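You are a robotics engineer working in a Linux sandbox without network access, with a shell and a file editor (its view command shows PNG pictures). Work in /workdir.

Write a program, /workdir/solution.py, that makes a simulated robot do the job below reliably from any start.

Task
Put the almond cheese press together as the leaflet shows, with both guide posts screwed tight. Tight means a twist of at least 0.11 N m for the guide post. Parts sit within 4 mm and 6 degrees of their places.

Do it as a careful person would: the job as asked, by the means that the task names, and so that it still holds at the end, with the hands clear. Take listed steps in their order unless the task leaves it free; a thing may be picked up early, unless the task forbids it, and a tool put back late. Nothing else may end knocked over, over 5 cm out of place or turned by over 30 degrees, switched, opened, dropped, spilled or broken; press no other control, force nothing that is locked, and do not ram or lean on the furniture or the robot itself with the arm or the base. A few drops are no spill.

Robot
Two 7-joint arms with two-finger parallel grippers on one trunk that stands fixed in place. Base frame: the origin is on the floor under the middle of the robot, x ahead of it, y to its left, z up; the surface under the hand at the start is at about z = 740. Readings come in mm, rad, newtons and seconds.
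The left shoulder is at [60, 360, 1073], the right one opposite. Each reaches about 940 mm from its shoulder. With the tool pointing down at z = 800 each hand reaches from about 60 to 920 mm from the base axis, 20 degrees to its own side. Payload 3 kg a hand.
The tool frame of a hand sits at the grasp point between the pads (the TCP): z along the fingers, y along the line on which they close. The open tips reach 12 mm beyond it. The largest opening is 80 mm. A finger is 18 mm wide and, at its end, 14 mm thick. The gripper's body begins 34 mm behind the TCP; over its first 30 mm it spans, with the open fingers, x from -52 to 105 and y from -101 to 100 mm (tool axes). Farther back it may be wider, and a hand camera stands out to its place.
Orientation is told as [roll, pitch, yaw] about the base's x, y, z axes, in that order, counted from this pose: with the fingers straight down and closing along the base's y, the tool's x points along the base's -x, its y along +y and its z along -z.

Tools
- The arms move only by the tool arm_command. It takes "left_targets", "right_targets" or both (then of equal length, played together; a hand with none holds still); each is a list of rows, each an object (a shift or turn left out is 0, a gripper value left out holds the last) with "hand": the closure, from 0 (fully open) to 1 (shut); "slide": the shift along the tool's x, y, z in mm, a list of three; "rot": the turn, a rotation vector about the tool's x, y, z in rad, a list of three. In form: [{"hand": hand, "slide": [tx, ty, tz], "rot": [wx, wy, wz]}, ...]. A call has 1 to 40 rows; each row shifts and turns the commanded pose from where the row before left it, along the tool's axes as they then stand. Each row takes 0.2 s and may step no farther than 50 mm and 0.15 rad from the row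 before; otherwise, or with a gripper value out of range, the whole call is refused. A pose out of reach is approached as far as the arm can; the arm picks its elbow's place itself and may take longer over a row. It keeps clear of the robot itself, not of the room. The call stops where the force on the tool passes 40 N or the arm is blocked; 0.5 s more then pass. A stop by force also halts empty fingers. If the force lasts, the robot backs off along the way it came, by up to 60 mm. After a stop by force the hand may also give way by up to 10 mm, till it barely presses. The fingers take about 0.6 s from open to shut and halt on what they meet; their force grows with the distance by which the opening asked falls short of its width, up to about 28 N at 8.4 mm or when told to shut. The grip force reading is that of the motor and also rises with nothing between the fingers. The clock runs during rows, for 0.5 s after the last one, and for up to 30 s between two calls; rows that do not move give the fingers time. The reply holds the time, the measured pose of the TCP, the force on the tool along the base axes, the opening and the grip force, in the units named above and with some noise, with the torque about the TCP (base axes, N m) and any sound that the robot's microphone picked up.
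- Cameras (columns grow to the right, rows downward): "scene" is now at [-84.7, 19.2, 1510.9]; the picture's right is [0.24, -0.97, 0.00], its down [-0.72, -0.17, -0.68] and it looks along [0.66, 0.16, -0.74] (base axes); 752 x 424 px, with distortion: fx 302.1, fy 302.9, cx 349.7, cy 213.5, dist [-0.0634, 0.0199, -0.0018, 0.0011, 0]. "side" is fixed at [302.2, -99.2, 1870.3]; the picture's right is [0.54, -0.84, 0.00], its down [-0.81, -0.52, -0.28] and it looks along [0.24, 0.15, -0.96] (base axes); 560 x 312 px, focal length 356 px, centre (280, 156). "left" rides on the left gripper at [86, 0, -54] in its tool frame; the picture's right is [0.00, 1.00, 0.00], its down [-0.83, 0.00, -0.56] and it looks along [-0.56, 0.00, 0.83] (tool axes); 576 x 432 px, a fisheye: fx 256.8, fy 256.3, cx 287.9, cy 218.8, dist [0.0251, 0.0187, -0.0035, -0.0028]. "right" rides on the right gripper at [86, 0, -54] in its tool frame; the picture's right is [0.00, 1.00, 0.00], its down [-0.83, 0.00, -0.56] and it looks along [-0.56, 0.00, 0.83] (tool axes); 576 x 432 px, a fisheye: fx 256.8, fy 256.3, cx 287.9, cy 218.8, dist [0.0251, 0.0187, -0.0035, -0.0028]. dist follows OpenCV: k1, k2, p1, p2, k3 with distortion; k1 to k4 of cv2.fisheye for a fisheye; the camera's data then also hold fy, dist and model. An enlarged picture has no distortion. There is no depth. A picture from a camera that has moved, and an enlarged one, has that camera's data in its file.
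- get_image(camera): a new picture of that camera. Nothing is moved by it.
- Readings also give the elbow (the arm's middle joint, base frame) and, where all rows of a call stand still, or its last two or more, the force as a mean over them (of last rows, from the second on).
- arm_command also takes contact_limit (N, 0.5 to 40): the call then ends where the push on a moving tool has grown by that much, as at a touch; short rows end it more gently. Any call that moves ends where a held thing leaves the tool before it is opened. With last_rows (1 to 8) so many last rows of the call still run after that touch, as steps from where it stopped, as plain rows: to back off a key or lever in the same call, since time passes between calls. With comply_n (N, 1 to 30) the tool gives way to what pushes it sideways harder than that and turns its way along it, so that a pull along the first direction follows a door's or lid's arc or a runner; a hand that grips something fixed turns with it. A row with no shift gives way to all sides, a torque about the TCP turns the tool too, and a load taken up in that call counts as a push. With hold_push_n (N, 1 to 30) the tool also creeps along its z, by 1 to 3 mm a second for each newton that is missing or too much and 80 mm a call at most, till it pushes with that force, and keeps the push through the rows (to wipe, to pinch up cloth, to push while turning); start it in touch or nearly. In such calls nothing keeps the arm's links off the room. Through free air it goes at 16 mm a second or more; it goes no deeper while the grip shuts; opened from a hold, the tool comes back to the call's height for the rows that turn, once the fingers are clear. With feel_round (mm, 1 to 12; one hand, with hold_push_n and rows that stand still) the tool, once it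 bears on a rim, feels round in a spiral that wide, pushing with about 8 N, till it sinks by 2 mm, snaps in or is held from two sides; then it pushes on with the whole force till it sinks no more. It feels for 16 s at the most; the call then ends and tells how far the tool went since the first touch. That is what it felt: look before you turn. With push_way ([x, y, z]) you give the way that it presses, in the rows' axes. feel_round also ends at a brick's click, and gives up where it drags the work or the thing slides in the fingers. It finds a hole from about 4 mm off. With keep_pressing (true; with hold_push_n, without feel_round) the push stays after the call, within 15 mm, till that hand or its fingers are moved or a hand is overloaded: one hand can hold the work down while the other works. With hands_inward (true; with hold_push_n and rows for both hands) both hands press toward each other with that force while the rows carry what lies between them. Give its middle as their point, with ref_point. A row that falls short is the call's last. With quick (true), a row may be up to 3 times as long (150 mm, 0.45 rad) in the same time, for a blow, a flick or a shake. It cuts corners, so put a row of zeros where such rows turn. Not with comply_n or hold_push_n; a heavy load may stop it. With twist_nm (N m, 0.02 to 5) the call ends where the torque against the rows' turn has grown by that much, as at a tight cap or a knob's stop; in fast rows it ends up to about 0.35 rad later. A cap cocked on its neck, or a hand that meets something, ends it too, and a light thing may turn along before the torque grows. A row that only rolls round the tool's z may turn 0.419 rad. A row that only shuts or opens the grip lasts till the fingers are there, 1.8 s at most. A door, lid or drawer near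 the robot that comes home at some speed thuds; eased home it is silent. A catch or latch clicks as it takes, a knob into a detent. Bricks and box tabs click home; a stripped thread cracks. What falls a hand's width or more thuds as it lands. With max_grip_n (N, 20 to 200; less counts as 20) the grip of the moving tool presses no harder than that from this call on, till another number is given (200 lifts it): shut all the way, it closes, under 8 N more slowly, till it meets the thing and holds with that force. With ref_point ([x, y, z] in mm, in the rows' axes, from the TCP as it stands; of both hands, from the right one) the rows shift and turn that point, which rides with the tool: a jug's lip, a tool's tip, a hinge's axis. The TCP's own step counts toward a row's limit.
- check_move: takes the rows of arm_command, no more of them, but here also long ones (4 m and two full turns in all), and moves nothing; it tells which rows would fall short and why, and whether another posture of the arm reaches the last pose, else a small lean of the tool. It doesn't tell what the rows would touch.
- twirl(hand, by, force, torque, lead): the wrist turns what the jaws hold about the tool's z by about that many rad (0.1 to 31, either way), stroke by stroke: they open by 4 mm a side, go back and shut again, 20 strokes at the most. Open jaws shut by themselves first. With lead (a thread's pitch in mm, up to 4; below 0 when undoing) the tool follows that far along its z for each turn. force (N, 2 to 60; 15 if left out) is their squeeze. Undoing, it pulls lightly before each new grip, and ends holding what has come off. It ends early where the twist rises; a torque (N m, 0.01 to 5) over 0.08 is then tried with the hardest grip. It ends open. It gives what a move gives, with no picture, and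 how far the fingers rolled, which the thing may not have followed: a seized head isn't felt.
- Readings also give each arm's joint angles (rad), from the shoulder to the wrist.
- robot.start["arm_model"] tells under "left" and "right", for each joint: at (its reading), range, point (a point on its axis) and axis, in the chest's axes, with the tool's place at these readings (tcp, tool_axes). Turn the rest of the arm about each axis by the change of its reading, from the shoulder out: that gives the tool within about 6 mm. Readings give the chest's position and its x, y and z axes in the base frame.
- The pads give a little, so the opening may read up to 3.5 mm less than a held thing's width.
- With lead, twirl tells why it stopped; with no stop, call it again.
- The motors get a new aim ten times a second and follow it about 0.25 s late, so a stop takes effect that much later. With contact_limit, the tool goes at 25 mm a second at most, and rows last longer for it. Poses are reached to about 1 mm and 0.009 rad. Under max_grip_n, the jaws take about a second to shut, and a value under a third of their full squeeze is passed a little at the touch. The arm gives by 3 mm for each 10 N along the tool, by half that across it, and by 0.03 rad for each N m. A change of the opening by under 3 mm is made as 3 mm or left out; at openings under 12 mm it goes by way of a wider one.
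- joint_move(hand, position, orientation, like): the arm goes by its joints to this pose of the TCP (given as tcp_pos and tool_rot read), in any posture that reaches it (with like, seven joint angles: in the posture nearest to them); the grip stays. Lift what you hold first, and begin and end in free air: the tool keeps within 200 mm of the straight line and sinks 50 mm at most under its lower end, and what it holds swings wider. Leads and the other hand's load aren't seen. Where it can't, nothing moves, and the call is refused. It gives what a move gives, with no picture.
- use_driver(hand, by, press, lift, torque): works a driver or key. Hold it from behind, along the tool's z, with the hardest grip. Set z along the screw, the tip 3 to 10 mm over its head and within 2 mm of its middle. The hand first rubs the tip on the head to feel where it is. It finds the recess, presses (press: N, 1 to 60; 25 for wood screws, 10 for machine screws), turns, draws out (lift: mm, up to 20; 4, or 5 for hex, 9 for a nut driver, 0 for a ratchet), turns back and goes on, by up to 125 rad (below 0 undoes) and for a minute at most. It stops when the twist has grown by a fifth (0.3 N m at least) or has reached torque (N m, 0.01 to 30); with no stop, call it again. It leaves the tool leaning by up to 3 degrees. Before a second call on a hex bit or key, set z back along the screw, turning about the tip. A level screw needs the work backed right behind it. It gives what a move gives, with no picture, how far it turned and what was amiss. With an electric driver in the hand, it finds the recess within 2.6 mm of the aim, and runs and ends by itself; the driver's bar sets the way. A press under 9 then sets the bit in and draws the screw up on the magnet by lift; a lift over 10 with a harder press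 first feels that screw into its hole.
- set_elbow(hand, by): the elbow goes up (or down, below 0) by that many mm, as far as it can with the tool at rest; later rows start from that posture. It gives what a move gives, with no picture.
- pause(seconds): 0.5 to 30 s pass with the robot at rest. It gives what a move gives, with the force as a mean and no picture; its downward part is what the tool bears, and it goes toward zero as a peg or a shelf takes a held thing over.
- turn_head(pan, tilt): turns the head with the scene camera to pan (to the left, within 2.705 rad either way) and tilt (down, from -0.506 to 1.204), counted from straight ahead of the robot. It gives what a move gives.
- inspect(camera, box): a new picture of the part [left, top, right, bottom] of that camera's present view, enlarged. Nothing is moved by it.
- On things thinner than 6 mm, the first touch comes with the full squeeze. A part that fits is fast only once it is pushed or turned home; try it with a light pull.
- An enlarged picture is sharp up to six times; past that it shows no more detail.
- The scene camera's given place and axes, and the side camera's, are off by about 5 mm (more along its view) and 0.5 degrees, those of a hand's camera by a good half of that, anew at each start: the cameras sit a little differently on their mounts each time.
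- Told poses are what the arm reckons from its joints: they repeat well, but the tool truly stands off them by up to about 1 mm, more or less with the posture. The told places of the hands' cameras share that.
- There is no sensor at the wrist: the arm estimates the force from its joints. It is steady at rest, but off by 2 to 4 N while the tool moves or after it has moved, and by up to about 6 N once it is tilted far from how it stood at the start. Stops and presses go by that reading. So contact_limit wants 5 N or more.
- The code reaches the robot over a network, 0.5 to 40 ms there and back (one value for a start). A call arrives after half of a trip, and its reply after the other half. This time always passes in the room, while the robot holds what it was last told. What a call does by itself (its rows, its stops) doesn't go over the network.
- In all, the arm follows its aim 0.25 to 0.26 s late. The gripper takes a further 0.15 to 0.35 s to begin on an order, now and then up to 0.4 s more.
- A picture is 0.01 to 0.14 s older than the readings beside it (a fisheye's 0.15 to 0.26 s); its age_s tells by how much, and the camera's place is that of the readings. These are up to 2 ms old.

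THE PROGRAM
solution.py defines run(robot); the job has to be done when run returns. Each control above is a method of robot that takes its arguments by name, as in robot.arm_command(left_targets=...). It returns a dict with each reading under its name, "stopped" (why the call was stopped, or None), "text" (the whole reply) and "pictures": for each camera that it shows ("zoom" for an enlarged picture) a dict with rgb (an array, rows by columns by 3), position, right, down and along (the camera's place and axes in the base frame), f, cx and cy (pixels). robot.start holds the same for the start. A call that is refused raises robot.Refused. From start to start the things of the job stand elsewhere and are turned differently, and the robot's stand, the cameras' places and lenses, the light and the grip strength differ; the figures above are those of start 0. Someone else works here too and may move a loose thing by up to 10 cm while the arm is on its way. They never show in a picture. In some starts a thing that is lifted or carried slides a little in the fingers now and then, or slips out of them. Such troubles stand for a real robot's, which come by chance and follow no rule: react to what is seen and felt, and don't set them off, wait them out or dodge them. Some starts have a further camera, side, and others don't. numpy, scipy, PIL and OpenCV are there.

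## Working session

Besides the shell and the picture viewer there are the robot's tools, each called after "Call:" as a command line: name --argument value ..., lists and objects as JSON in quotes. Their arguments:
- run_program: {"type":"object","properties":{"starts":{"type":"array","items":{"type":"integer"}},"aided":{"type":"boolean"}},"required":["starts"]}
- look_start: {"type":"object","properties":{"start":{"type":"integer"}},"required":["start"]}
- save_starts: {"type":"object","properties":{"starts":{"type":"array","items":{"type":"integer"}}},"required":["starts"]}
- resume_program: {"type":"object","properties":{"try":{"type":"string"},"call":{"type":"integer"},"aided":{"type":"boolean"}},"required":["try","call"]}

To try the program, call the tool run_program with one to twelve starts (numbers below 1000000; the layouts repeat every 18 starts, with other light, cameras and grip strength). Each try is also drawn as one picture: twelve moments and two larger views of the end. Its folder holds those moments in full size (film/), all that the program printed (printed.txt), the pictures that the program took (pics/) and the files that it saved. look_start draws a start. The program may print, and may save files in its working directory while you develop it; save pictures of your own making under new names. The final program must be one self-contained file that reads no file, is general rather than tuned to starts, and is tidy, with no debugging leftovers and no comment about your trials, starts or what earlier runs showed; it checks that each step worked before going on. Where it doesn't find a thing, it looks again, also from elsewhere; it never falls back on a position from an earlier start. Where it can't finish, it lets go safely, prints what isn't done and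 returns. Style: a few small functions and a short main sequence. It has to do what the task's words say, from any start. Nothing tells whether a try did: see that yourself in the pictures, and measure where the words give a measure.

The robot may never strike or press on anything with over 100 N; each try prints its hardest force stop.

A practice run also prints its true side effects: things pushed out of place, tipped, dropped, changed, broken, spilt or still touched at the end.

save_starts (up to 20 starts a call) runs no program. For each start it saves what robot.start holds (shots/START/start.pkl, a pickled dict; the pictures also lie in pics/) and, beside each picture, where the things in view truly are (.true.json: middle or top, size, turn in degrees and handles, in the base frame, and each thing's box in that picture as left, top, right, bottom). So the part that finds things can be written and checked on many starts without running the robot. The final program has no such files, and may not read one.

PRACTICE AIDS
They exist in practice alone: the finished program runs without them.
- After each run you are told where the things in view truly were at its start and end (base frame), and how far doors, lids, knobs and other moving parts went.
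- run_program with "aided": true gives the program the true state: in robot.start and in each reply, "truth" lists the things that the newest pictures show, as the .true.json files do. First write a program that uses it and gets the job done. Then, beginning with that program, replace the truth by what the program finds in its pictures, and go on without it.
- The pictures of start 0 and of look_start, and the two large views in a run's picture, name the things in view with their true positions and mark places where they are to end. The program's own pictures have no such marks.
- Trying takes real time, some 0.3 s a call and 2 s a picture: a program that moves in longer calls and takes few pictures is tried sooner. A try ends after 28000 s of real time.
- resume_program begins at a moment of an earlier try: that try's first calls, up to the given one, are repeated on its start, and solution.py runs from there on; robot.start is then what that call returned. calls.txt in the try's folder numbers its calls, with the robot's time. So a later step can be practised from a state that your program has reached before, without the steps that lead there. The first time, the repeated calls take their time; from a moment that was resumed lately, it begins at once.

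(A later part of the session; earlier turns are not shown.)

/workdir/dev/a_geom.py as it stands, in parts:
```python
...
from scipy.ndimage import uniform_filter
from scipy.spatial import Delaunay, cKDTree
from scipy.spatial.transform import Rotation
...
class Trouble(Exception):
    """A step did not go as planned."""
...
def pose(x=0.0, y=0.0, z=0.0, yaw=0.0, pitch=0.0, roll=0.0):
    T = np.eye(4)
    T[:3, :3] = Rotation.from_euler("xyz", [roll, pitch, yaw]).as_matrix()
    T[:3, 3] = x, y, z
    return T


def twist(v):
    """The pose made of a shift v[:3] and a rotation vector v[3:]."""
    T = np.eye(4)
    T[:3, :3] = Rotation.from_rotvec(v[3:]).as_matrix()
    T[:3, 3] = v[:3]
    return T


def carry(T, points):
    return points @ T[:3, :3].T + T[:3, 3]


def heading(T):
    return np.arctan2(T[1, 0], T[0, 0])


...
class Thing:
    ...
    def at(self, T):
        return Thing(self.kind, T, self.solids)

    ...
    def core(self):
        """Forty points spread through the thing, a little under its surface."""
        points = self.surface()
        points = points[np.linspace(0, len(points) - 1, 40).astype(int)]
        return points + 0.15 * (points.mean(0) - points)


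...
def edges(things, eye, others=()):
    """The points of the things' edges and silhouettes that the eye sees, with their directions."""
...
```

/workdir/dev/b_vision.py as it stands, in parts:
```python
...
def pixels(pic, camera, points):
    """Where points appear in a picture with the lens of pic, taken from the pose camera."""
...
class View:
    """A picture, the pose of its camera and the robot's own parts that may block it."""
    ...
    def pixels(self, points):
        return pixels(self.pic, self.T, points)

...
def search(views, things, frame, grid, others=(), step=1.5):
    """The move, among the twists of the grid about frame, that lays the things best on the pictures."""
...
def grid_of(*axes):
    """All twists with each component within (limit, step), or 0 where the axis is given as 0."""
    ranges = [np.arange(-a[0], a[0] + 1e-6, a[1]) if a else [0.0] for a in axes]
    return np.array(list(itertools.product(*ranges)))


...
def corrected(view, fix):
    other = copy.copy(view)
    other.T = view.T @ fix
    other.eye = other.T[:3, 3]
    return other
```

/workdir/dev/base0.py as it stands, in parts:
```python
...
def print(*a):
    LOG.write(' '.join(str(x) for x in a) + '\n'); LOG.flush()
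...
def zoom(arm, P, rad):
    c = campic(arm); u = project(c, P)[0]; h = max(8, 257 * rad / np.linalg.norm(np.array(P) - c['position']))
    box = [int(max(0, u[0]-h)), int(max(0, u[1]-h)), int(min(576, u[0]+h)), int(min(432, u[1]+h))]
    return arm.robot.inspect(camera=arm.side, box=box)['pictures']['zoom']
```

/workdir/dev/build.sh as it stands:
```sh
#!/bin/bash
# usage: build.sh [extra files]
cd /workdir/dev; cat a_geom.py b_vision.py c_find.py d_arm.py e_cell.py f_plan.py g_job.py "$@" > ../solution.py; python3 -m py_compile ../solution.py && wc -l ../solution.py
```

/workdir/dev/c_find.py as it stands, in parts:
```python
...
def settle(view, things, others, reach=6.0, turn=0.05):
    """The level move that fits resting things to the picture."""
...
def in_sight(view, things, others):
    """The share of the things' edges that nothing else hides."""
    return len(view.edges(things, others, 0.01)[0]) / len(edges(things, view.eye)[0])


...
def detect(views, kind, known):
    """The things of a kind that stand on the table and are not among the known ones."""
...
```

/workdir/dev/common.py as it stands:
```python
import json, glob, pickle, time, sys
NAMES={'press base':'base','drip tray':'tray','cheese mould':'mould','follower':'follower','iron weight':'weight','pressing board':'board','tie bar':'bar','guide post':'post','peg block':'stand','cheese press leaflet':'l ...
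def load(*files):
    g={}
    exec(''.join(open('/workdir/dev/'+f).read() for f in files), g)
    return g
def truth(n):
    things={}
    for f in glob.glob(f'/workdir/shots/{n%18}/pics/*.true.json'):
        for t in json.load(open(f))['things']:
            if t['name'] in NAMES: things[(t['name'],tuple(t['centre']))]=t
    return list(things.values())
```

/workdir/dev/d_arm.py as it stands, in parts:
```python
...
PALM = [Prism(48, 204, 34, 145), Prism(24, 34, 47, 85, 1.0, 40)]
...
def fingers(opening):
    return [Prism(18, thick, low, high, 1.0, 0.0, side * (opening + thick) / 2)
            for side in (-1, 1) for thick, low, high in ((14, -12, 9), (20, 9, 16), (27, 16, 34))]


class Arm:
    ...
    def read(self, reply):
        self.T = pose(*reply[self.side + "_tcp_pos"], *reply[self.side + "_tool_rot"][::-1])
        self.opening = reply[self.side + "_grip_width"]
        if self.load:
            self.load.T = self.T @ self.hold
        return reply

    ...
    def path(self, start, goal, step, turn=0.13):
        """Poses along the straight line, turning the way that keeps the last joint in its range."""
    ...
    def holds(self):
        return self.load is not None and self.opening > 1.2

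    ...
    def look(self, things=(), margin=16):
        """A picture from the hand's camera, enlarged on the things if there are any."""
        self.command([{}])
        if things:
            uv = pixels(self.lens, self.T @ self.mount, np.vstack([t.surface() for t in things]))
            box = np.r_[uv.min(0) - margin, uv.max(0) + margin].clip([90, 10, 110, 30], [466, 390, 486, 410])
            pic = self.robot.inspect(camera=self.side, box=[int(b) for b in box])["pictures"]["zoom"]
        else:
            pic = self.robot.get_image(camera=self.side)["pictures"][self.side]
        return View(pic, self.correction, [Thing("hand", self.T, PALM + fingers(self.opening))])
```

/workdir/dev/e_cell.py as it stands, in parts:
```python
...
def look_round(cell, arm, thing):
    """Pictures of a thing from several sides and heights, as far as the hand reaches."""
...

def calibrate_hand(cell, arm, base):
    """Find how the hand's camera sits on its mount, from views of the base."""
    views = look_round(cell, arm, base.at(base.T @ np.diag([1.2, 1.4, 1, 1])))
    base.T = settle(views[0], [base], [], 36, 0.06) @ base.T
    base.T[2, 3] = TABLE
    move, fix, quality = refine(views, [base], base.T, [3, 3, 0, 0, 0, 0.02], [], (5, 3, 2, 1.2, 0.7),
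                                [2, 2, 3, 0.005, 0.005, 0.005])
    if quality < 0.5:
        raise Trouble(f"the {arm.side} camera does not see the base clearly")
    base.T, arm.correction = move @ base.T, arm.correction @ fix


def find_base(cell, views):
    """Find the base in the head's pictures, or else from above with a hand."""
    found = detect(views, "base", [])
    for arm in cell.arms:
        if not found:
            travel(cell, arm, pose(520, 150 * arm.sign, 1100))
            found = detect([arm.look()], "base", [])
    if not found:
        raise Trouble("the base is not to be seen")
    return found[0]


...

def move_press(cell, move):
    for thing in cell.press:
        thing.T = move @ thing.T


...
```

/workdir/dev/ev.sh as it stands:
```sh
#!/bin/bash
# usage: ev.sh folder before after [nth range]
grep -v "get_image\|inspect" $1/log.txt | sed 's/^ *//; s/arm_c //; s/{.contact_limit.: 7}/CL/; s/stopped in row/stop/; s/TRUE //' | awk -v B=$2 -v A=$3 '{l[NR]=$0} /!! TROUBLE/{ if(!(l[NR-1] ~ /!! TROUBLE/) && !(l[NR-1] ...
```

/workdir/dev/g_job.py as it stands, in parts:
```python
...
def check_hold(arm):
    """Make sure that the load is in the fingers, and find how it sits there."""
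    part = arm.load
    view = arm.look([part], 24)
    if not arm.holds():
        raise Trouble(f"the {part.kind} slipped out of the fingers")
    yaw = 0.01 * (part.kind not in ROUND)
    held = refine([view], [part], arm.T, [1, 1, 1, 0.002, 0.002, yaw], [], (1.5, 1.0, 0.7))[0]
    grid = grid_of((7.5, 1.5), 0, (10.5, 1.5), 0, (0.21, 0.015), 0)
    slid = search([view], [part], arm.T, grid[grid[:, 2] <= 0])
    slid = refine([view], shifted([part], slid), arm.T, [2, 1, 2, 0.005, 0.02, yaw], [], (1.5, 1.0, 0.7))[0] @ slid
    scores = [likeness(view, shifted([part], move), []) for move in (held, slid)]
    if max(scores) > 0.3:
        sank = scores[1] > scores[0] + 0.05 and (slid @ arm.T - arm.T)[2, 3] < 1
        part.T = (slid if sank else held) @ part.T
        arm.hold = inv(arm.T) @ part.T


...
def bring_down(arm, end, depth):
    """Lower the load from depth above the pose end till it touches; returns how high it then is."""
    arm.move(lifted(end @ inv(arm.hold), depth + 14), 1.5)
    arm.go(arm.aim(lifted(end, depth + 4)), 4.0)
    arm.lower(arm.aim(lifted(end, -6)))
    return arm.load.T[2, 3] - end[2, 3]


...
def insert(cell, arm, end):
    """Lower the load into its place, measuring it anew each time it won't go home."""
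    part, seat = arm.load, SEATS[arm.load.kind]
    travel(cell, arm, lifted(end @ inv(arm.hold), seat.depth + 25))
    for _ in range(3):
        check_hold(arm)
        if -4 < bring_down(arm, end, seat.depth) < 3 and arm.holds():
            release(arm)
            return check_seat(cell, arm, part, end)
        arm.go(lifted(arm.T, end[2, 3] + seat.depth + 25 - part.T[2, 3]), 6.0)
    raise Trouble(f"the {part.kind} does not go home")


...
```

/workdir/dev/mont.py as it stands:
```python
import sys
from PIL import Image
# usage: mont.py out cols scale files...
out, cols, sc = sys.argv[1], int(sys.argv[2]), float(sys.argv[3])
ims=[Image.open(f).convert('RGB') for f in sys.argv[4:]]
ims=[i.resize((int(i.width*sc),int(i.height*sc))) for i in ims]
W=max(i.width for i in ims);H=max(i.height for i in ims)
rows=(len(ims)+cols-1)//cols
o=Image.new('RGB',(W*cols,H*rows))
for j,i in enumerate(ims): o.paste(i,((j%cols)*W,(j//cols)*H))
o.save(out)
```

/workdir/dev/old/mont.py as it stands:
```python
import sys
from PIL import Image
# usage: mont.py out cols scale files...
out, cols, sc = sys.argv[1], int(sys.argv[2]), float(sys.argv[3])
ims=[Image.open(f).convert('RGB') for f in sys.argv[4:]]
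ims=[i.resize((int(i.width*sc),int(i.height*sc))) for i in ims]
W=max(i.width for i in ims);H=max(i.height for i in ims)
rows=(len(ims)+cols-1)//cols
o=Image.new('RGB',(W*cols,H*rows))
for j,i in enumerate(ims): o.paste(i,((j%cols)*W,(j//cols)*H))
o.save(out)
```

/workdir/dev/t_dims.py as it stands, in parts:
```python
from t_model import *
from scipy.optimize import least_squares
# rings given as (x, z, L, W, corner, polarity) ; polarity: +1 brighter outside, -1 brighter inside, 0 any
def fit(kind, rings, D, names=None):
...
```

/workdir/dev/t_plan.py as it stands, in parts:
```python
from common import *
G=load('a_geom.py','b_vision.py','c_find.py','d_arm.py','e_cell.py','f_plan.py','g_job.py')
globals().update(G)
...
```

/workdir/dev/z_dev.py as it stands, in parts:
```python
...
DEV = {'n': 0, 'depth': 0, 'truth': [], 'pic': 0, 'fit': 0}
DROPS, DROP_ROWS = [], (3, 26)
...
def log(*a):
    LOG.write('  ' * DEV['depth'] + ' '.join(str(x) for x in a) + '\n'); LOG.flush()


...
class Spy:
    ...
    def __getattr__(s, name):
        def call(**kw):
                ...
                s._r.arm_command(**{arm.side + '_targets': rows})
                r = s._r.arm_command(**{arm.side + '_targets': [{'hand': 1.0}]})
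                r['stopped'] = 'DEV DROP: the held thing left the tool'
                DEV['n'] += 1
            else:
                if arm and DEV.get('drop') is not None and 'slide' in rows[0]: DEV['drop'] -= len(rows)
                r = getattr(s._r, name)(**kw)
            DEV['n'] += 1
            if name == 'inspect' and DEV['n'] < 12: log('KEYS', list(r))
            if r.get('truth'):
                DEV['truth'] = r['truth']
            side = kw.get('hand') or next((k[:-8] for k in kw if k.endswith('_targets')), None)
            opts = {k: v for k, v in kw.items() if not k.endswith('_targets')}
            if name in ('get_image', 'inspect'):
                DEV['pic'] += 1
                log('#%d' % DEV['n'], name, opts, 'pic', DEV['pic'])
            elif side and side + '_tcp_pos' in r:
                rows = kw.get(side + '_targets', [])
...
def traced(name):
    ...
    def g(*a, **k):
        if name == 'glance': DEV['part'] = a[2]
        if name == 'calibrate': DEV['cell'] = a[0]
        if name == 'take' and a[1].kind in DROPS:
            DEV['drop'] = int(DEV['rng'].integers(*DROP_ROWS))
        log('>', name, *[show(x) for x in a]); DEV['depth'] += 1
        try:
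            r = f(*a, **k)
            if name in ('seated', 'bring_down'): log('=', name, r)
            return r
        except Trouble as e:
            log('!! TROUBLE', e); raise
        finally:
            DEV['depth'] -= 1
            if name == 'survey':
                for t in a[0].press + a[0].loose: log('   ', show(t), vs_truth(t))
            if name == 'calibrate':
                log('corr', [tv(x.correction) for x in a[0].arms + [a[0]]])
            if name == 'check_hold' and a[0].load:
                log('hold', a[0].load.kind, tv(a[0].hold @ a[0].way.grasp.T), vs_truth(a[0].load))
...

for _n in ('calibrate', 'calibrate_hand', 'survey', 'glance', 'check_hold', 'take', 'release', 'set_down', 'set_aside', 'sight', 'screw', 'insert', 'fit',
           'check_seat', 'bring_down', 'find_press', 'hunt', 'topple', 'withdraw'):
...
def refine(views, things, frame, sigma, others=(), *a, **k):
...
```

```bash
cd /workdir; grep -v "get_image\|inspect" runs/012_start11/log.txt | sed 's/^ *//; s/arm_c //; s/{.contact_limit.: 7}/CL/; s/stopped in row/stop/; s/TRUE //' | grep "fit\|TROUBLE\|calibrate" | head -20 | cut -c1-190;  dev/ev.sh runs/012_start10 30 2 1 1
```

```text
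> calibrate 
> calibrate_hand  right base(727.6 82.5 740.0 | 1.614 0.000 0.000)
fit1 base(714.1 97.8 738.5 | 1.624 0.000 0.000) d [0.85 -0.91 -1.52 | 0.0000 0.0000 -0.0022] q 0.81 like 0.78 [709.0, 90.0] z[740.0, 779.0] yaw -87.0 tilt 0 err [5.1  7.77]
fit2 base(712.8 97.5 740.0 | 1.629 0.000 0.000) d [-0.23 1.35 0.00 | 0.0000 0.0000 0.0047] q 0.48 like 0.77 [709.0, 90.0] z[740.0, 779.0] yaw -87.0 tilt 0 err [3.76 7.47]
!! TROUBLE the right camera does not see the base clearly
!! TROUBLE the right camera does not see the base clearly
> calibrate 
> calibrate_hand  right base(728.2 82.5 740.0 | 1.619 0.000 0.000)
fit3 base(714.2 97.6 738.7 | 1.624 0.000 0.000) d [0.70 -0.35 -1.30 | 0.0000 0.0000 -0.0073] q 0.83 like 0.77 [709.0, 90.0] z[740.0, 779.0] yaw -87.0 tilt 0 err [5.15 7.61]
fit4 base(712.4 97.8 740.0 | 1.626 0.000 0.000) d [0.30 1.75 0.00 | 0.0000 0.0000 0.0024] q 0.52 like 0.78 [709.0, 90.0] z[740.0, 779.0] yaw -87.0 tilt 0 err [3.39 7.81]
> calibrate_hand  left base(712.4 97.8 740.0 | 1.626 0.000 0.000)
fit5 base(708.1 96.4 737.6 | 1.629 0.000 0.000) d [0.38 -1.16 -2.42 | 0.0000 0.0000 0.0091] q 0.81 like 0.78 [709.0, 90.0] z[740.0, 779.0] yaw -87.0 tilt 0 err [-0.87  6.45]
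fit6 base(707.9 94.0 740.0 | 1.632 0.000 0.000) d [-2.39 0.34 0.00 | 0.0000 0.0000 0.0023] q 0.47 like 0.77 [709.0, 90.0] z[740.0, 779.0] yaw -87.0 tilt 0 err [-1.07  4.05]
!! TROUBLE the left camera does not see the base clearly
!! TROUBLE the left camera does not see the base clearly
> calibrate 
> calibrate_hand  right base(727.9 82.3 740.0 | 1.622 0.000 0.000)
fit7 base(711.9 97.9 739.9 | 1.627 0.000 0.000) d [-0.59 -0.17 -0.06 | 0.0000 0.0000 -0.0073] q 0.83 like 0.78 [709.0, 90.0] z[740.0, 779.0] yaw -87.0 tilt 0 err [2.86 7.93]
fit8 base(712.3 96.9 740.0 | 1.631 0.000 0.000) d [-1.01 -0.36 0.00 | 0.0000 0.0000 0.0042] q 0.46 like 0.74 [709.0, 90.0] z[740.0, 779.0] yaw -87.0 tilt 0 err [3.28 6.94]
!! TROUBLE the right camera does not see the base clearly
----- 1
> check_hold left
fit24 post(653.6 267.1 803.8 | -1.044 0.001 0.002) d [0.08 -0.33 -0.25 | -0.0034 -0.0006 -0.0000] q 0.81 like 0.39 [655.0, 262.0] z[804.0, 973.0] yaw -90.0 tilt 0 err [-1.39  5.14]
fit25 post(654.6 265.2 805.3 | -1.044 -0.026 0.001) d [0.12 -0.38 1.21 | -0.0043 -0.0123 0.0000] q 0.88 like 0.44 [655.0, 262.0] z[804.0, 973.0] yaw -90.0 tilt 0 err [-0.35  3.23]
hold post [0.30 0.37 -0.12 | -0.0074 -0.0012 -0.0000] [655.0, 262.0] z[804.0, 973.0] yaw -90.0 tilt 0 err [-1.39  5.14]
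> bring_down left (653.8 266.5 771.0 | -1.038 0.000 0.000) 8
#100 t146 l 1  [653.2, 266.7, 935.7] [0.009, 0.002, -1.035] F [-0.6, -1.0, -1.7] w 19.4 23.8 
#102 t149 l 3  [653.8, 265.9, 926.6] [0.007, 0.002, -1.035] F [-0.2, -0.1, -1.7] w 18.9 23.7 DEV DROP: the held thing left the tool
#103 t150 l 7 CL [653.9, 265.8, 926.6] [0.007, 0.002, -1.035] F [0.1, 0.1, -1.6] w 18.9 23.9 stop 3 (left hand): the force on the tool changed by as much as was asked; the c
= bring_down 12.48203244491583
#104 t152 l 4  [653.2, 265.7, 947.2] [0.007, 0.003, -1.035] F [-0.6, -1.0, -2.3] w 18.9 23.7 
> check_hold left
fit26 post(653.8 267.3 804.2 | -1.035 0.003 0.001) d [-1.17 1.35 0.31 | 0.0035 0.0008 0.0000] q 0.71 like 0.31 [655.0, 263.0] z[791.0, 960.0] yaw -90.0 tilt 1 err [-1.19  4.28]
fit27 post(651.1 271.6 792.3 | -1.035 0.028 0.003) d [0.47 1.19 -1.11 | 0.0057 0.0110 0.0002] q 0.72 like 0.43 [655.0, 263.0] z[791.0, 960.0] yaw -90.0 tilt 1 err [-3.87  8.56]
hold post [-2.18 0.73 -11.77 | -0.0017 0.0248 0.0001] [655.0, 263.0] z[791.0, 960.0] yaw -90.0 tilt 1 err [-3.87  8.56]
> bring_down left (653.8 266.5 771.0 | -1.038 0.000 0.000) 8
#107 t153 l 1  [654.7, 264.6, 948.0] [0.005, -0.021, -1.035] F [-0.8, -0.2, -5.0] w 18.9 23.9 
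#108 t154 l 3  [653.8, 263.6, 937.3] [0.004, -0.019, -1.035] F [0.6, 0.0, -1.7] w 18.9 24.1 
#109 t156 l 6 CL [654.6, 263.1, 934.7] [0.005, -0.019, -1.035] F [0.1, 0.7, -1.1] w 18.9 24.1 stop 4 (left hand): the force on the tool changed by as much as was asked; the c
= bring_down 8.894828616040627
#110 t157 l 5  [653.1, 264.1, 958.8] [0.005, -0.019, -1.035] F [1.2, -0.5, -3.3] w 18.9 24.6 
> check_hold left
fit28 post(652.8 266.3 803.6 | -1.035 0.006 0.002) d [0.64 -0.29 -0.20 | -0.0011 -0.0003 -0.0000] q 0.83 like 0.44 [656.0, 260.0] z[803.0, 972.0] yaw -90.0 tilt 0 err [-3.15  6.34]
fit29 post(653.7 264.9 803.4 | -1.035 -0.001 0.002) d [-0.72 -0.28 1.00 | -0.0015 -0.0068 -0.0000] q 0.89 like 0.48 [656.0, 260.0] z[803.0, 972.0] yaw -90.0 tilt 0 err [-2.29  4.91]
hold post [-1.58 0.60 -11.99 | -0.0028 0.0245 0.0001] [656.0, 260.0] z[803.0, 972.0] yaw -90.0 tilt 0 err [-3.15  6.34]
> bring_down left (653.8 266.5 771.0 | -1.038 0.000 0.000) 8
#113 t159 l 1  [654.6, 264.9, 948.2] [0.002, -0.028, -1.043] F [0.6, -1.1, -0.5] w 18.9 23.8 
#114 t160 l 3  [653.6, 265.8, 937.7] [0.002, -0.028, -1.043] F [-1.0, -0.9, -1.4] w 18.9 23.9 
#115 t161 l 6 CL [653.9, 265.0, 934.4] [0.0, -0.028, -1.043] F [-1.2, -0.4, -1.4] w 18.9 24.0 stop 4 (left hand): the force on the tool changed by as much as was asked; the c
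= bring_down 8.371955962676225
#116 t163 l 5  [653.0, 265.3, 958.6] [0.0, -0.028, -1.043] F [0.2, -0.3, -4.6] w 18.9 24.3 
!! TROUBLE the post does not go home
!! TROUBLE the post does not go home
> set_down  left (739.3 385.1 754.0 | -1.137 0.000 0.000)
```

```bash
cd /workdir; python3 dev/mont.py pics/m.png 4 0.5 runs/012_start13/fit024.jpg runs/012_start13/fit026.jpg runs/012_start13/fit027.jpg runs/012_start13/fit028.jpg; for s in 2 6; do grep -B3 "hold mould" runs/011_start$s/log.txt | grep "fit\|hold" | sed 's/  */ /g' | sed -n 7,12p | cut -c1-200; done
```

```text
 fit65 mould(723.1 -127.2 770.6 | 1.047 0.000 0.001) d [0.04 -0.34 0.41 | 0.0006 0.0004 0.0000] q 0.78 like 0.46 TRUE [723.0, -128.0] z[770.0, 825.0] yaw -141.0 tilt 0 err [0.05 0.76]
 fit66 mould(722.9 -127.5 772.1 | 1.047 -0.017 0.002) d [-0.84 -0.36 0.40 | 0.0020 -0.0023 -0.0000] q 0.82 like 0.51 TRUE [723.0, -128.0] z[770.0, 825.0] yaw -141.0 tilt 0 err [-0.06 0.52]
 hold mould [-1.07 -0.45 2.68 | 0.0020 -0.0173 -0.0000] TRUE [723.0, -128.0] z[770.0, 825.0] yaw -141.0 tilt 0 err [-0.06 0.52]
 fit67 mould(700.0 53.2 815.7 | 1.101 -0.001 0.000) d [0.34 -0.02 0.33 | 0.0003 0.0000 -0.0000] q 0.86 like 0.48 TRUE [700.0, 53.0] z[813.0, 869.0] yaw -138.0 tilt 1 err [0.03 0.23]
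 fit68 mould(700.0 53.3 815.7 | 1.101 -0.002 0.001) d [-1.69 -0.01 0.41 | 0.0010 0.0143 -0.0001] q 0.87 like 0.48 TRUE [700.0, 53.0] z[813.0, 869.0] yaw -138.0 tilt 1 err [0.04 0.27]
 hold mould [-0.74 -0.48 3.02 | 0.0023 -0.0173 -0.0000] TRUE [700.0, 53.0] z[813.0, 869.0] yaw -138.0 tilt 1 err [0.03 0.23]
 fit86 mould(474.4 -114.9 770.4 | 1.303 -0.005 0.002) d [-0.08 0.13 1.07 | -0.0002 -0.0005 -0.0000] q 0.82 like 0.46 TRUE [475.0, -114.0] z[769.0, 824.0] yaw -1.0 tilt 0 err [-0.63 -0.89]
 fit87 mould(474.4 -114.7 770.5 | 1.303 -0.009 0.001) d [-0.55 0.13 -0.31 | -0.0007 0.0100 0.0000] q 0.81 like 0.46 TRUE [475.0, -114.0] z[769.0, 824.0] yaw -1.0 tilt 0 err [-0.58 -0.72]
 hold mould [-0.64 0.14 0.97 | -0.0002 -0.0005 -0.0000] TRUE [475.0, -114.0] z[769.0, 824.0] yaw -1.0 tilt 0 err [-0.63 -0.89]
 fit88 mould(715.3 19.0 814.8 | 1.093 -0.001 -0.001) d [0.10 -0.36 -0.03 | -0.0005 -0.0005 0.0000] q 0.78 like 0.42 TRUE [716.0, 20.0] z[814.0, 869.0] yaw -13.0 tilt 0 err [-0.74 -0.97]
 fit89 mould(715.3 19.0 816.4 | 1.093 -0.021 -0.002) d [-1.14 -0.38 0.03 | -0.0023 0.0091 0.0001] q 0.85 like 0.48 TRUE [716.0, 20.0] z[814.0, 869.0] yaw -13.0 tilt 0 err [-0.73 -0.99]
 hold mould [-1.43 -0.14 2.46 | -0.0024 -0.0214 0.0000] TRUE [716.0, 20.0] z[814.0, 869.0] yaw -13.0 tilt 0 err [-0.73 -0.99]
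```

View /workdir/pics/m.png

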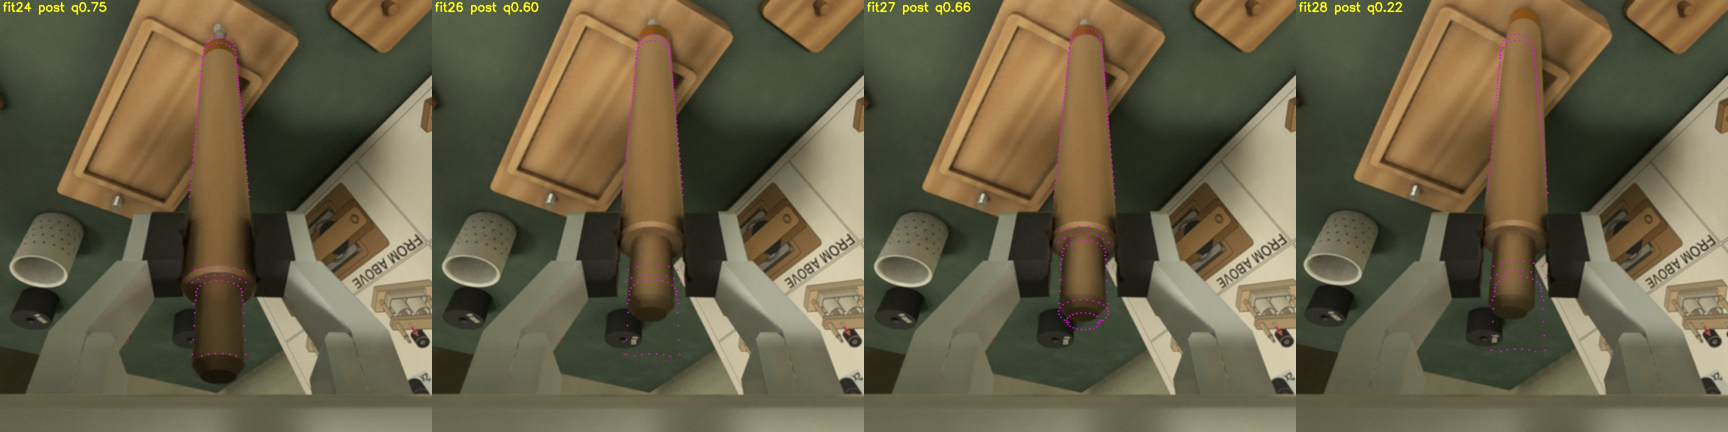

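```bash
cd /workdir/dev; python3 - <<'E'
def sub(f, a, b, n=1):
    s=open(f).read(); assert s.count(a)>=1, (f,a); open(f,'w').write(s.replace(a,b) if n==0 else s.replace(a,b,n))
sub('d_arm.py','''        return View(pic, self.correction, [Thing("hand", self.T, PALM + fingers(self.opening))])''',
'''        return View(pic, self.correction, [Thing("hand", self.T @ pose(z=5), PALM),
                                           Thing("hand", self.T, fingers(self.opening + 5))])''')
s=open('e_cell.py').read()
a=s.index('def calibrate_hand'); b=s.index('def find_base')
s=s[:a]+'''def align(views, base, sigma, mount):
    """Fit the base and a camera's mount together: first to where each view alone shows it, then to the edges."""
    points = base.core()
    seen = [view.pixels(carry(settle(view, [base], [], 40, 0.06), points)) for view in views]

    def gaps(x):
        moved = carry(base.T @ twist(x[:6] * sigma) @ inv(base.T), points)
        return np.r_[x, np.ravel([pixels(v.pic, v.T @ twist(x[6:] * mount), moved) - uv
                                  for v, uv in zip(views, seen)]) / 10]

    x = least_squares(gaps, np.zeros(12), loss="soft_l1", f_scale=0.5).x
    base.T, rough = base.T @ twist(x[:6] * sigma), twist(x[6:] * mount)
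    move, fix, quality = refine([corrected(v, rough) for v in views], [base], base.T, sigma, [], (3, 2, 1.2, 0.7), mount)
    if quality < 0.5:
        raise Trouble("the pictures of the base do not agree")
    base.T = move @ base.T
    return rough @ fix


'''+s[b:]
a=s.index('        calibrate_hand(cell, arm, base)'); b=s.index('def move_press')
s=s[:a]+'''        views = look_round(cell, arm, base.at(base.T @ np.diag([1.3, 1.6, 1, 1])))
        arm.correction = arm.correction @ align(views, base, [30, 30, 0, 0, 0, 0.05], [3, 3, 4] + [0.007] * 3)
    view = max(halves, key=lambda v: in_sight(v, [base], []))
    cell.correction = cell.correction @ align([view], base, [0] * 6, [5, 5, 10] + [0.01] * 3)
    cell.press = [base]


'''+s[b:]
open('e_cell.py','w').write(s)
sub('a_geom.py','from scipy.spatial import D','from scipy.optimize import least_squares\nfrom scipy.spatial import D')
sub('g_job.py','grid_of((7.5, 1.5), 0, (10.5, 1.5), 0, (0.21, 0.015), 0)','grid_of((7.5, 1.5), 0, (15, 1.5), 0, (0.21, 0.015), 0)')
sub('z_dev.py',"'calibrate_hand', ","")
open('common.py','a').write('''
def pic(path):
    import numpy as np
    from PIL import Image
    d=json.load(open(path[:-4]+'.json')); d['rgb']=np.array(Image.open(path).convert('RGB'))
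    return d
''')
E
ls ../runs/012_start11/pics | head -40 | tr '\n' ' '; cat ../runs/012_start11/pics/$(ls ../runs/012_start11/pics | grep zoom.json | sed -n 3p) | tr -d ' \n'; grep "inspect" ../runs/012_start11/log.txt | head -18
```

```text
000_left.json 000_left.png 000_right.json 000_right.png 000_scene.json 000_scene.png 000_side.json 000_side.png 007_scene.json 007_scene.png 008_zoom.json 008_zoom.png 009_zoom.json 009_zoom.png 013_zoom.json 013_zoom.png 016_zoom.json 016_zoom.png 020_zoom.json 020_zoom.png 023_zoom.json 023_zoom.png 027_zoom.json 027_zoom.png 030_zoom.json 030_zoom.png 036_scene.json 036_scene.png 037_zoom.json 037_zoom.png 038_zoom.json 038_zoom.png 043_zoom.json 043_zoom.png 047_zoom.json 047_zoom.png 050_zoom.json 050_zoom.png 054_zoom.json 054_zoom.png {"position":[530.6,-47.8,1132.8],"right":[-0.5517,0.8341,0.0039],"down":[0.6927,0.4555,0.5593],"along":[0.4647,0.3112,-0.829],"f":611.9,"cx":293.6,"cy":341.3,"age_s":0.179}  #7 inspect {'camera': 'scene', 'box': [305, 132, 546, 323]} pic 2
  #8 inspect {'camera': 'scene', 'box': [153, 125, 383, 305]} pic 3
    #11 inspect {'camera': 'right', 'box': [178, 113, 394, 287]} pic 4
    #14 inspect {'camera': 'right', 'box': [201, 114, 432, 329]} pic 5
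    #17 inspect {'camera': 'right', 'box': [170, 146, 396, 286]} pic 6
    #20 inspect {'camera': 'right', 'box': [161, 131, 410, 321]} pic 7
    #23 inspect {'camera': 'right', 'box': [187, 103, 368, 308]} pic 8
    #26 inspect {'camera': 'right', 'box': [176, 112, 385, 330]} pic 9
  #31 inspect {'camera': 'scene', 'box': [305, 132, 546, 323]} pic 11
  #32 inspect {'camera': 'scene', 'box': [153, 125, 383, 305]} pic 12
    #36 inspect {'camera': 'right', 'box': [178, 113, 394, 286]} pic 13
    #39 inspect {'camera': 'right', 'box': [202, 115, 432, 330]} pic 14
    #42 inspect {'camera': 'right', 'box': [170, 145, 396, 285]} pic 15
    #45 inspect {'camera': 'right', 'box': [160, 131, 410, 321]} pic 16
    #48 inspect {'camera': 'right', 'box': [186, 103, 368, 308]} pic 17
    #51 inspect {'camera': 'right', 'box': [177, 113, 386, 331]} pic 18
    #57 inspect {'camera': 'left', 'box': [179, 118, 395, 281]} pic 19
    #60 inspect {'camera': 'left', 'box': [172, 113, 374, 330]} pic 20
```

```bash
cd /workdir/dev; cat > t_cal.py <<'E'
from common import *
import os,re
G=load('a_geom.py','b_vision.py','c_find.py','d_arm.py','e_cell.py'); globals().update(G)
np.set_printoptions(precision=2,suppress=True,linewidth=200)
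def tv(T): return '[%.1f %.1f %.1f | %.4f %.4f %.4f]' % (*T[:3, 3], *Rotation.from_matrix(T[:3, :3]).as_rotvec())
r0=refine
def rr(*a,**k):
    o=r0(*a,**k); G['Q']=o[2]; return o
G['refine']=rr
for f in sys.argv[1:]:
    n=int(f.split('start')[1]); log=open(f+'/log.txt').read().splitlines()
    ins=[l for l in log if ' inspect ' in l]; files=sorted(glob.glob(f+'/pics/*zoom.png'))
    cams=[re.search("'camera': '(\w+)'",l).group(1) for l in ins]
    groups={}
    for i,(c,p) in enumerate(zip(cams,files)):
        g=groups.setdefault(c,[])
        if len(g)<(2 if c=='scene' else 6) and (not g or g[-1][0]==i-1): g.append((i,p))
    halves=[View(pic(p)) for _,p in groups['scene']]
    base=detect(halves,'base',[])[0]; tb=[t for t in truth(n) if t['name']=='press base'][0]
    print(n,'head',base.xy-tb['centre'][:2])
    for c in ('right','left'):
        views=[View(pic(p)) for _,p in groups[c]]
        try: fix=align(views,base,[30,30,0,0,0,0.05],[3,3,4]+[0.007]*3)
        except Trouble: fix=np.eye(4)
        print('  ',c,len(views),tv(fix),'q%.2f'%G['Q'],'err',base.xy-tb['centre'][:2],'%.1f'%((np.degrees(heading(base.T))-tb['yaw']+90)%180-90))
    fix=align([max(halves,key=lambda v:in_sight(v,[base],[]))],base,[0]*6,[5,5,10]+[0.01]*3); print('   head',tv(fix),'q%.2f'%G['Q'])
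E
python3 t_cal.py ../runs/012_start1? 2>&1 | grep -v Warn; grep corr ../runs/012_start1?/log.txt | cut -c1-250
```

```text
  cams=[re.search("'camera': '(\w+)'",l).group(1) for l in ins]
10 head [8.47 4.43]
   right 6 [2.0 0.9 2.6 | -0.0029 0.0027 -0.0075] q0.79 err [-0.92  0.81] 0.6
   left 6 [-5.4 3.3 3.3 | -0.0010 0.0009 0.0048] q0.80 err [-0.84 -1.07] 0.5
   head [1.1 0.9 -8.5 | -0.0060 0.0031 0.0005] q0.82
11 head [18.64 -7.53]
   right 6 [-0.1 -3.6 -7.2 | 0.0073 -0.0016 -0.0010] q0.79 err [-1.86  1.57] 0.2
   left 6 [-5.2 1.5 -1.5 | -0.0034 -0.0008 0.0034] q0.81 err [-0.97  0.64] 0.2
   head [-1.7 0.9 -1.5 | -0.0114 -0.0076 -0.0014] q0.87
13 head [ 4.13 -4.37]
   right 6 [-4.3 0.8 -0.4 | 0.0023 0.0045 -0.0023] q0.78 err [-0.73 -0.19] 0.3
   left 6 [0.2 0.1 -1.8 | -0.0012 0.0017 0.0009] q0.80 err [-0.87  0.59] -0.3
   head [-1.1 0.8 -10.8 | -0.0026 -0.0042 0.0054] q0.85
../runs/012_start10/log.txt:corr ['[-2.50 -0.80 0.19 | -0.0004 -0.0002 0.0042]', '[2.30 0.98 2.60 | -0.0027 0.0019 -0.0058]', '[2.37 -0.83 -13.03 | -0.0103 -0.0019 0.0007]']
../runs/012_start11/log.txt:corr ['[0.00 0.00 0.00 | 0.0000 0.0000 0.0000]', '[0.00 0.00 0.00 | 0.0000 0.0000 0.0000]', '[0.00 0.00 0.00 | 0.0000 0.0000 0.0000]']
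../runs/012_start11/log.txt:corr ['[0.00 0.00 0.00 | 0.0000 0.0000 0.0000]', '[1.06 2.02 -3.03 | 0.0055 0.0007 -0.0007]', '[0.00 0.00 0.00 | 0.0000 0.0000 0.0000]']
../runs/012_start11/log.txt:corr ['[0.00 0.00 0.00 | 0.0000 0.0000 0.0000]', '[1.06 2.02 -3.03 | 0.0055 0.0007 -0.0007]', '[0.00 0.00 0.00 | 0.0000 0.0000 0.0000]']
../runs/012_start11/log.txt:corr ['[0.00 0.00 0.00 | 0.0000 0.0000 0.0000]', '[1.06 2.02 -3.03 | 0.0055 0.0007 -0.0007]', '[0.00 0.00 0.00 | 0.0000 0.0000 0.0000]']
../runs/012_start11/log.txt:corr ['[0.00 0.00 0.00 | 0.0000 0.0000 0.0000]', '[1.06 2.02 -3.03 | 0.0055 0.0007 -0.0007]', '[0.00 0.00 0.00 | 0.0000 0.0000 0.0000]']
../runs/012_start11/log.txt:corr ['[0.00 0.00 0.00 | 0.0000 0.0000 0.0000]', '[1.06 2.02 -3.03 | 0.0055 0.0007 -0.0007]', '[0.00 0.00 0.00 | 0.0000 0.0000 0.0000]']
../runs/012_start11/log.txt:corr ['[0.00 0.00 0.00 | 0.0000 0.0000 0.0000]', '[1.43 2.05 -2.71 | 0.0083 0.0001 -0.0042]', '[0.00 0.00 0.00 | 0.0000 0.0000 0.0000]']
../runs/012_start11/log.txt:corr ['[0.00 0.00 0.00 | 0.0000 0.0000 0.0000]', '[1.43 2.05 -2.71 | 0.0083 0.0001 -0.0042]', '[0.00 0.00 0.00 | 0.0000 0.0000 0.0000]']
../runs/012_start13/log.txt:corr ['[0.25 0.08 -1.80 | -0.0011 0.0015 0.0007]', '[-3.72 0.73 -0.41 | 0.0022 0.0030 -0.0012]', '[-2.58 -0.21 -12.00 | -0.0035 -0.0030 0.0055]']
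```

```bash
cd /workdir/dev; python3 - <<'E'
def sub(f, a, b, n=1):
    s=open(f).read(); assert s.count(a)>=1, (f,a); open(f,'w').write(s.replace(a,b) if n==0 else s.replace(a,b,n))
sub('g_job.py','''        if -4 < bring_down(arm, end, seat.depth) < 3 and arm.holds():
''','''        if bring_down(arm, end, seat.depth) > 3:
            check_hold(arm)
        if -4 < part.T[2, 3] - end[2, 3] < 3 and arm.holds():
''')
sub('z_dev.py',"DEV['rng'].integers(*DROP_ROWS)","DEV['rng'].integers(*((3, 8) if a[1].kind == 'post' else DROP_ROWS))")
sub('z_dev.py',"            if name == 'inspect' and DEV['n'] < 12: log('KEYS', list(r))\n","")
E
cat > z_cfg.py <<'E'

DROPS = ['post']
STEPS = STEPS[:1]
E
./build.sh z_dev.py z_cfg.py
```

```text
1480 ../solution.py
```

Call:
run_program --starts '[10,11,13,15]' --aided true

```text
start 10: the program ran to its end; ended at 438 s after 222 calls; force stops 0; side effects: none; picture: runs/013_start10/film.png
truly, at the start (base frame, mm): press base middle [656.0, 162.0, 759.0], turned -90.0 degrees; drip tray middle [557.0, 451.0, 752.0], turned -177.0 degrees; cheese mould middle [409.0, -59.0, 767.0], turned 179.0 degrees; follower middle [846.0, -136.0, 777.0], turned -13.0 degrees; iron weight middle [724.0, -95.0, 755.0], turned 127.0 degrees; cheese mould middle [560.0, -187.0, 767.0], turned 142.0 degrees; follower middle [699.0, -216.0, 777.0], turned -155.0 degrees; iron weight middle [633.0, -71.0, 755.0], turned 176.0 degrees; pressing board middle [763.0, 190.0, 761.0], turned 88.0 degrees; tie bar middle [421.0, 209.0, 748.0], turned 103.0 degrees; guide post middle [747.0, 443.0, 838.0], turned -95.0 degrees; guide post middle [741.0, 380.0, 838.0], turned -95.0 degrees; peg block middle [744.0, 411.0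, 754.0], turned -95.0 degrees; carrying knob middle [633.0, 580.0, 792.0], turned -90.0 degrees; cheese press leaflet middle [924.0, 137.0, 873.0], turned -92.0 degrees
truly, at the end (base frame, mm): press base middle [664.0, 172.0, 759.0], turned -90.0 degrees; drip tray middle [557.0, 451.0, 752.0], turned -177.0 degrees; cheese mould middle [409.0, -59.0, 767.0], turned 179.0 degrees; follower middle [846.0, -136.0, 777.0], turned -13.0 degrees; iron weight middle [724.0, -95.0, 755.0], turned 127.0 degrees; cheese mould middle [560.0, -187.0, 767.0], turned 142.0 degrees; follower middle [699.0, -216.0, 777.0], turned -155.0 degrees; iron weight middle [633.0, -71.0, 755.0], turned 176.0 degrees; pressing board middle [351.0, 101.0, 761.0], turned 90.0 degrees; tie bar middle [421.0, 209.0, 748.0], turned 103.0 degrees; guide post middle [664.0, 272.0, 851.0], turned -118.0 degrees; guide post middle [393.0, -236.0, 750.0], turned 134.0 degrees; teal stick lid middle [551.0, 680.0, 804.0], turned 0.0 degrees; yellow stick lid middle [593.0, 680.0, 804.0], turned 0.0 degrees; pink stick lid middle [636.0, 680.0, 804.0], turned 0.0 degrees; carrying knob middle [633.0, 580.0, 792.0], turned -90.0 degrees
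Setback: the left hand was stopped: DEV DROP: the held thing left the tool.
solution.py:1417: UserWarning: Gimbal lock detected. Setting third angle to zero since it is not possible to uniquely determine all angles.
  log('>', name, *[show(x) for x in a]); DEV['depth'] += 1
solution.py:1447: UserWarning: Gimbal lock detected. Setting third angle to zero since it is not possible to uniquely determine all angles.
  log('fit%d' % DEV['fit'], show(t), 'd', tv(inv(things[0].T) @ t.T), 'q %.2f like %.2f' % (q, likeness(v, shifted(things, move), others)), vs_truth(t))
Setback: the post is not tight.
solution.py:1427: UserWarning: Gimbal lock detected. Setting third angle to zero since it is not possible to uniquely determine all angles.
  for t in a[0].press + a[0].loose: log('   ', show(t), vs_truth(t))
The press is together.
real 762 s cpu 88 s

start 11: the program ran to its end; ended at 254 s after 187 calls; force stops 3, the hardest at 48 N; side effects: none; picture: runs/013_start11/film.png
truly, at the start (base frame, mm): press base middle [709.0, 90.0, 759.0], turned -87.0 degrees; drip tray middle [541.0, 311.0, 752.0], turned 148.0 degrees; cheese mould middle [750.0, -302.0, 767.0], turned -87.0 degrees; follower middle [582.0, -131.0, 777.0], turned -86.0 degrees; iron weight middle [769.0, -105.0, 755.0], turned -85.0 degrees; cheese mould middle [546.0, -302.0, 767.0], turned -6.0 degrees; follower middle [459.0, 84.0, 777.0], turned -147.0 degrees; iron weight middle [832.0, -193.0, 755.0], turned -160.0 degrees; pressing board middle [832.0, 101.0, 761.0], turned -96.0 degrees; tie bar middle [588.0, 78.0, 748.0], turned -91.0 degrees; guide post middle [784.0, 356.0, 838.0], turned -61.0 degrees; guide post middle [815.0, 300.0, 838.0], turned -61.0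 degrees; peg block middle [799.0, 328.0, 754.0], turned -61.0 degrees; carrying knob middle [683.0, 530.0, 792.0], turned -90.0 degrees; teal stick lid middle [600.0, 630.0, 804.0], turned 0.0 degrees
truly, at the end (base frame, mm): press base middle [742.0, 235.0, 759.0], turned -138.0 degrees; drip tray middle [541.0, 311.0, 752.0], turned 148.0 degrees; cheese mould middle [750.0, -302.0, 767.0], turned -87.0 degrees; follower middle [582.0, -131.0, 777.0], turned -86.0 degrees; iron weight middle [769.0, -105.0, 755.0], turned -85.0 degrees; cheese mould middle [546.0, -302.0, 767.0], turned -6.0 degrees; follower middle [459.0, 84.0, 777.0], turned -147.0 degrees; iron weight middle [832.0, -193.0, 755.0], turned -160.0 degrees; pressing board middle [357.0, -150.0, 761.0], turned -90.0 degrees; tie bar middle [526.0, -25.0, 748.0], turned -120.0 degrees; guide post middle [810.0, 388.0, 838.0], turned -48.0 degrees; guide post middle [816.0, 302.0, 856.0], turned -125.0 degrees; teal stick lid middle [600.0, 630.0, 804.0], turned 0.0 degrees; yellow stick lid middle [643.0, 630.0, 804.0], turned 0.0 degrees
Setback: the left hand was stopped: stopped in row 3 (left hand): the held thing left the tool; the commanded pose is now the measured one.
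Setback: the left hand was stopped: DEV DROP: the held thing left the tool.
Setback: the left hand fell short.
Setback: the left hand fell short.
Setback: the left hand was stopped: stopped in row 1 (left hand): the force on the tool passed its limit at 48 N (the readings are from after the stop); the commanded pose is now the measured one.
Setback: the left hand was stopped: stopped in row 1 (left hand): the force on the tool passed its limit at 45 N (the readings are from after the stop); the commanded pose is now the measured one.
Setback: the left hand fell short.
Setback: the left hand fell short.
Setback: the left hand fell short.
Stopped: the setbacks did not end. Not done: post.
real 413 s cpu 43 s

start 13: the program ran to its end; ended at 393 s after 203 calls; force stops 0; side effects: none; picture: runs/013_start13/film.png
truly, at the start (base frame, mm): press base middle [703.0, 150.0, 759.0], turned -90.0 degrees; drip tray middle [539.0, 352.0, 752.0], turned -167.0 degrees; cheese mould middle [564.0, -193.0, 767.0], turned 85.0 degrees; follower middle [781.0, -119.0, 777.0], turned 52.0 degrees; iron weight middle [684.0, -229.0, 755.0], turned 139.0 degrees; cheese mould middle [665.0, -62.0, 767.0], turned -129.0 degrees; follower middle [524.0, 12.0, 777.0], turned -120.0 degrees; iron weight middle [898.0, -172.0, 755.0], turned 117.0 degrees; pressing board middle [812.0, 122.0, 761.0], turned -85.0 degrees; tie bar middle [495.0, 169.0, 748.0], turned -52.0 degrees; guide post middle [803.0, 385.0, 838.0], turned -94.0 degrees; guide post middle [799.0, 321.0, 838.0], turned -94.0 degrees; peg block middle [801.0, 353.0, 754.0], turned -94.0 degrees; carrying knob middle [683.0, 580.0, 792.0], turned -90.0 degrees
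truly, at the end (base frame, mm): press base middle [702.0, 153.0, 759.0], turned -90.0 degrees; drip tray middle [539.0, 352.0, 752.0], turned -167.0 degrees; cheese mould middle [564.0, -193.0, 767.0], turned 85.0 degrees; follower middle [781.0, -119.0, 777.0], turned 52.0 degrees; iron weight middle [684.0, -229.0, 755.0], turned 139.0 degrees; cheese mould middle [665.0, -62.0, 767.0], turned -129.0 degrees; follower middle [524.0, 12.0, 777.0], turned -120.0 degrees; iron weight middle [898.0, -172.0, 755.0], turned 117.0 degrees; pressing board middle [352.0, 50.0, 761.0], turned -89.0 degrees; tie bar middle [495.0, 169.0, 748.0], turned -52.0 degrees; guide post middle [702.0, 253.0, 851.0], turned -102.0 degrees; guide post middle [390.0, -206.0, 750.0], turned -44.0 degrees; teal stick lid middle [600.0, 680.0, 804.0], turned 0.0 degrees; yellow stick lid middle [643.0, 680.0, 804.0], turned 0.0 degrees
Setback: the left hand was stopped: DEV DROP: the held thing left the tool.
solution.py:1417: UserWarning: Gimbal lock detected. Setting third angle to zero since it is not possible to uniquely determine all angles.
  log('>', name, *[show(x) for x in a]); DEV['depth'] += 1
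solution.py:1447: UserWarning: Gimbal lock detected. Setting third angle to zero since it is not possible to uniquely determine all angles.
  log('fit%d' % DEV['fit'], show(t), 'd', tv(inv(things[0].T) @ t.T), 'q %.2f like %.2f' % (q, likeness(v, shifted(things, move), others)), vs_truth(t))
solution.py:1427: UserWarning: Gimbal lock detected. Setting third angle to zero since it is not possible to uniquely determine all angles.
  for t in a[0].press + a[0].loose: log('   ', show(t), vs_truth(t))
The press is together.
real 664 s cpu 81 s

start 15: the program ran to its end; ended at 369 s after 204 calls; force stops 0; side effects: none; picture: runs/013_start15/film.png
truly, at the start (base frame, mm): press base middle [699.0, 162.0, 759.0], turned -94.0 degrees; drip tray middle [562.0, 421.0, 752.0], turned 38.0 degrees; cheese mould middle [708.0, -77.0, 767.0], turned -151.0 degrees; follower middle [546.0, -117.0, 777.0], turned 74.0 degrees; iron weight middle [824.0, -214.0, 755.0], turned 42.0 degrees; cheese mould middle [579.0, -13.0, 767.0], turned -9.0 degrees; follower middle [650.0, -258.0, 777.0], turned -67.0 degrees; iron weight middle [816.0, -77.0, 755.0], turned -43.0 degrees; pressing board middle [810.0, 119.0, 761.0], turned -91.0 degrees; tie bar middle [487.0, 153.0, 748.0], turned -107.0 degrees; guide post middle [783.0, 421.0, 838.0], turned -97.0 degrees; guide post middle [776.0, 358.0, 838.0], turned -97.0 degrees; peg block middle [779.0, 389.0, 754.0], turned -97.0 degrees; carrying knob middle [683.0, 580.0, 792.0], turned -90.0 degrees
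truly, at the end (base frame, mm): press base middle [699.0, 163.0, 759.0], turned -93.0 degrees; drip tray middle [562.0, 421.0, 752.0], turned 38.0 degrees; cheese mould middle [708.0, -77.0, 767.0], turned -151.0 degrees; follower middle [546.0, -117.0, 777.0], turned 74.0 degrees; iron weight middle [824.0, -214.0, 755.0], turned 42.0 degrees; cheese mould middle [579.0, -13.0, 767.0], turned -9.0 degrees; follower middle [650.0, -258.0, 777.0], turned -67.0 degrees; iron weight middle [816.0, -77.0, 755.0], turned -43.0 degrees; pressing board middle [349.0, -98.0, 761.0], turned -90.0 degrees; tie bar middle [487.0, 153.0, 748.0], turned -107.0 degrees; guide post middle [704.0, 263.0, 851.0], turned -108.0 degrees; guide post middle [375.0, 126.0, 824.0], turned -87.0 degrees; teal stick lid middle [600.0, 680.0, 804.0], turned 0.0 degrees; yellow stick lid middle [643.0, 680.0, 804.0], turned 0.0 degrees
Setback: the left hand was stopped: DEV DROP: the held thing left the tool.
The press is together.
real 629 s cpu 56 s
```

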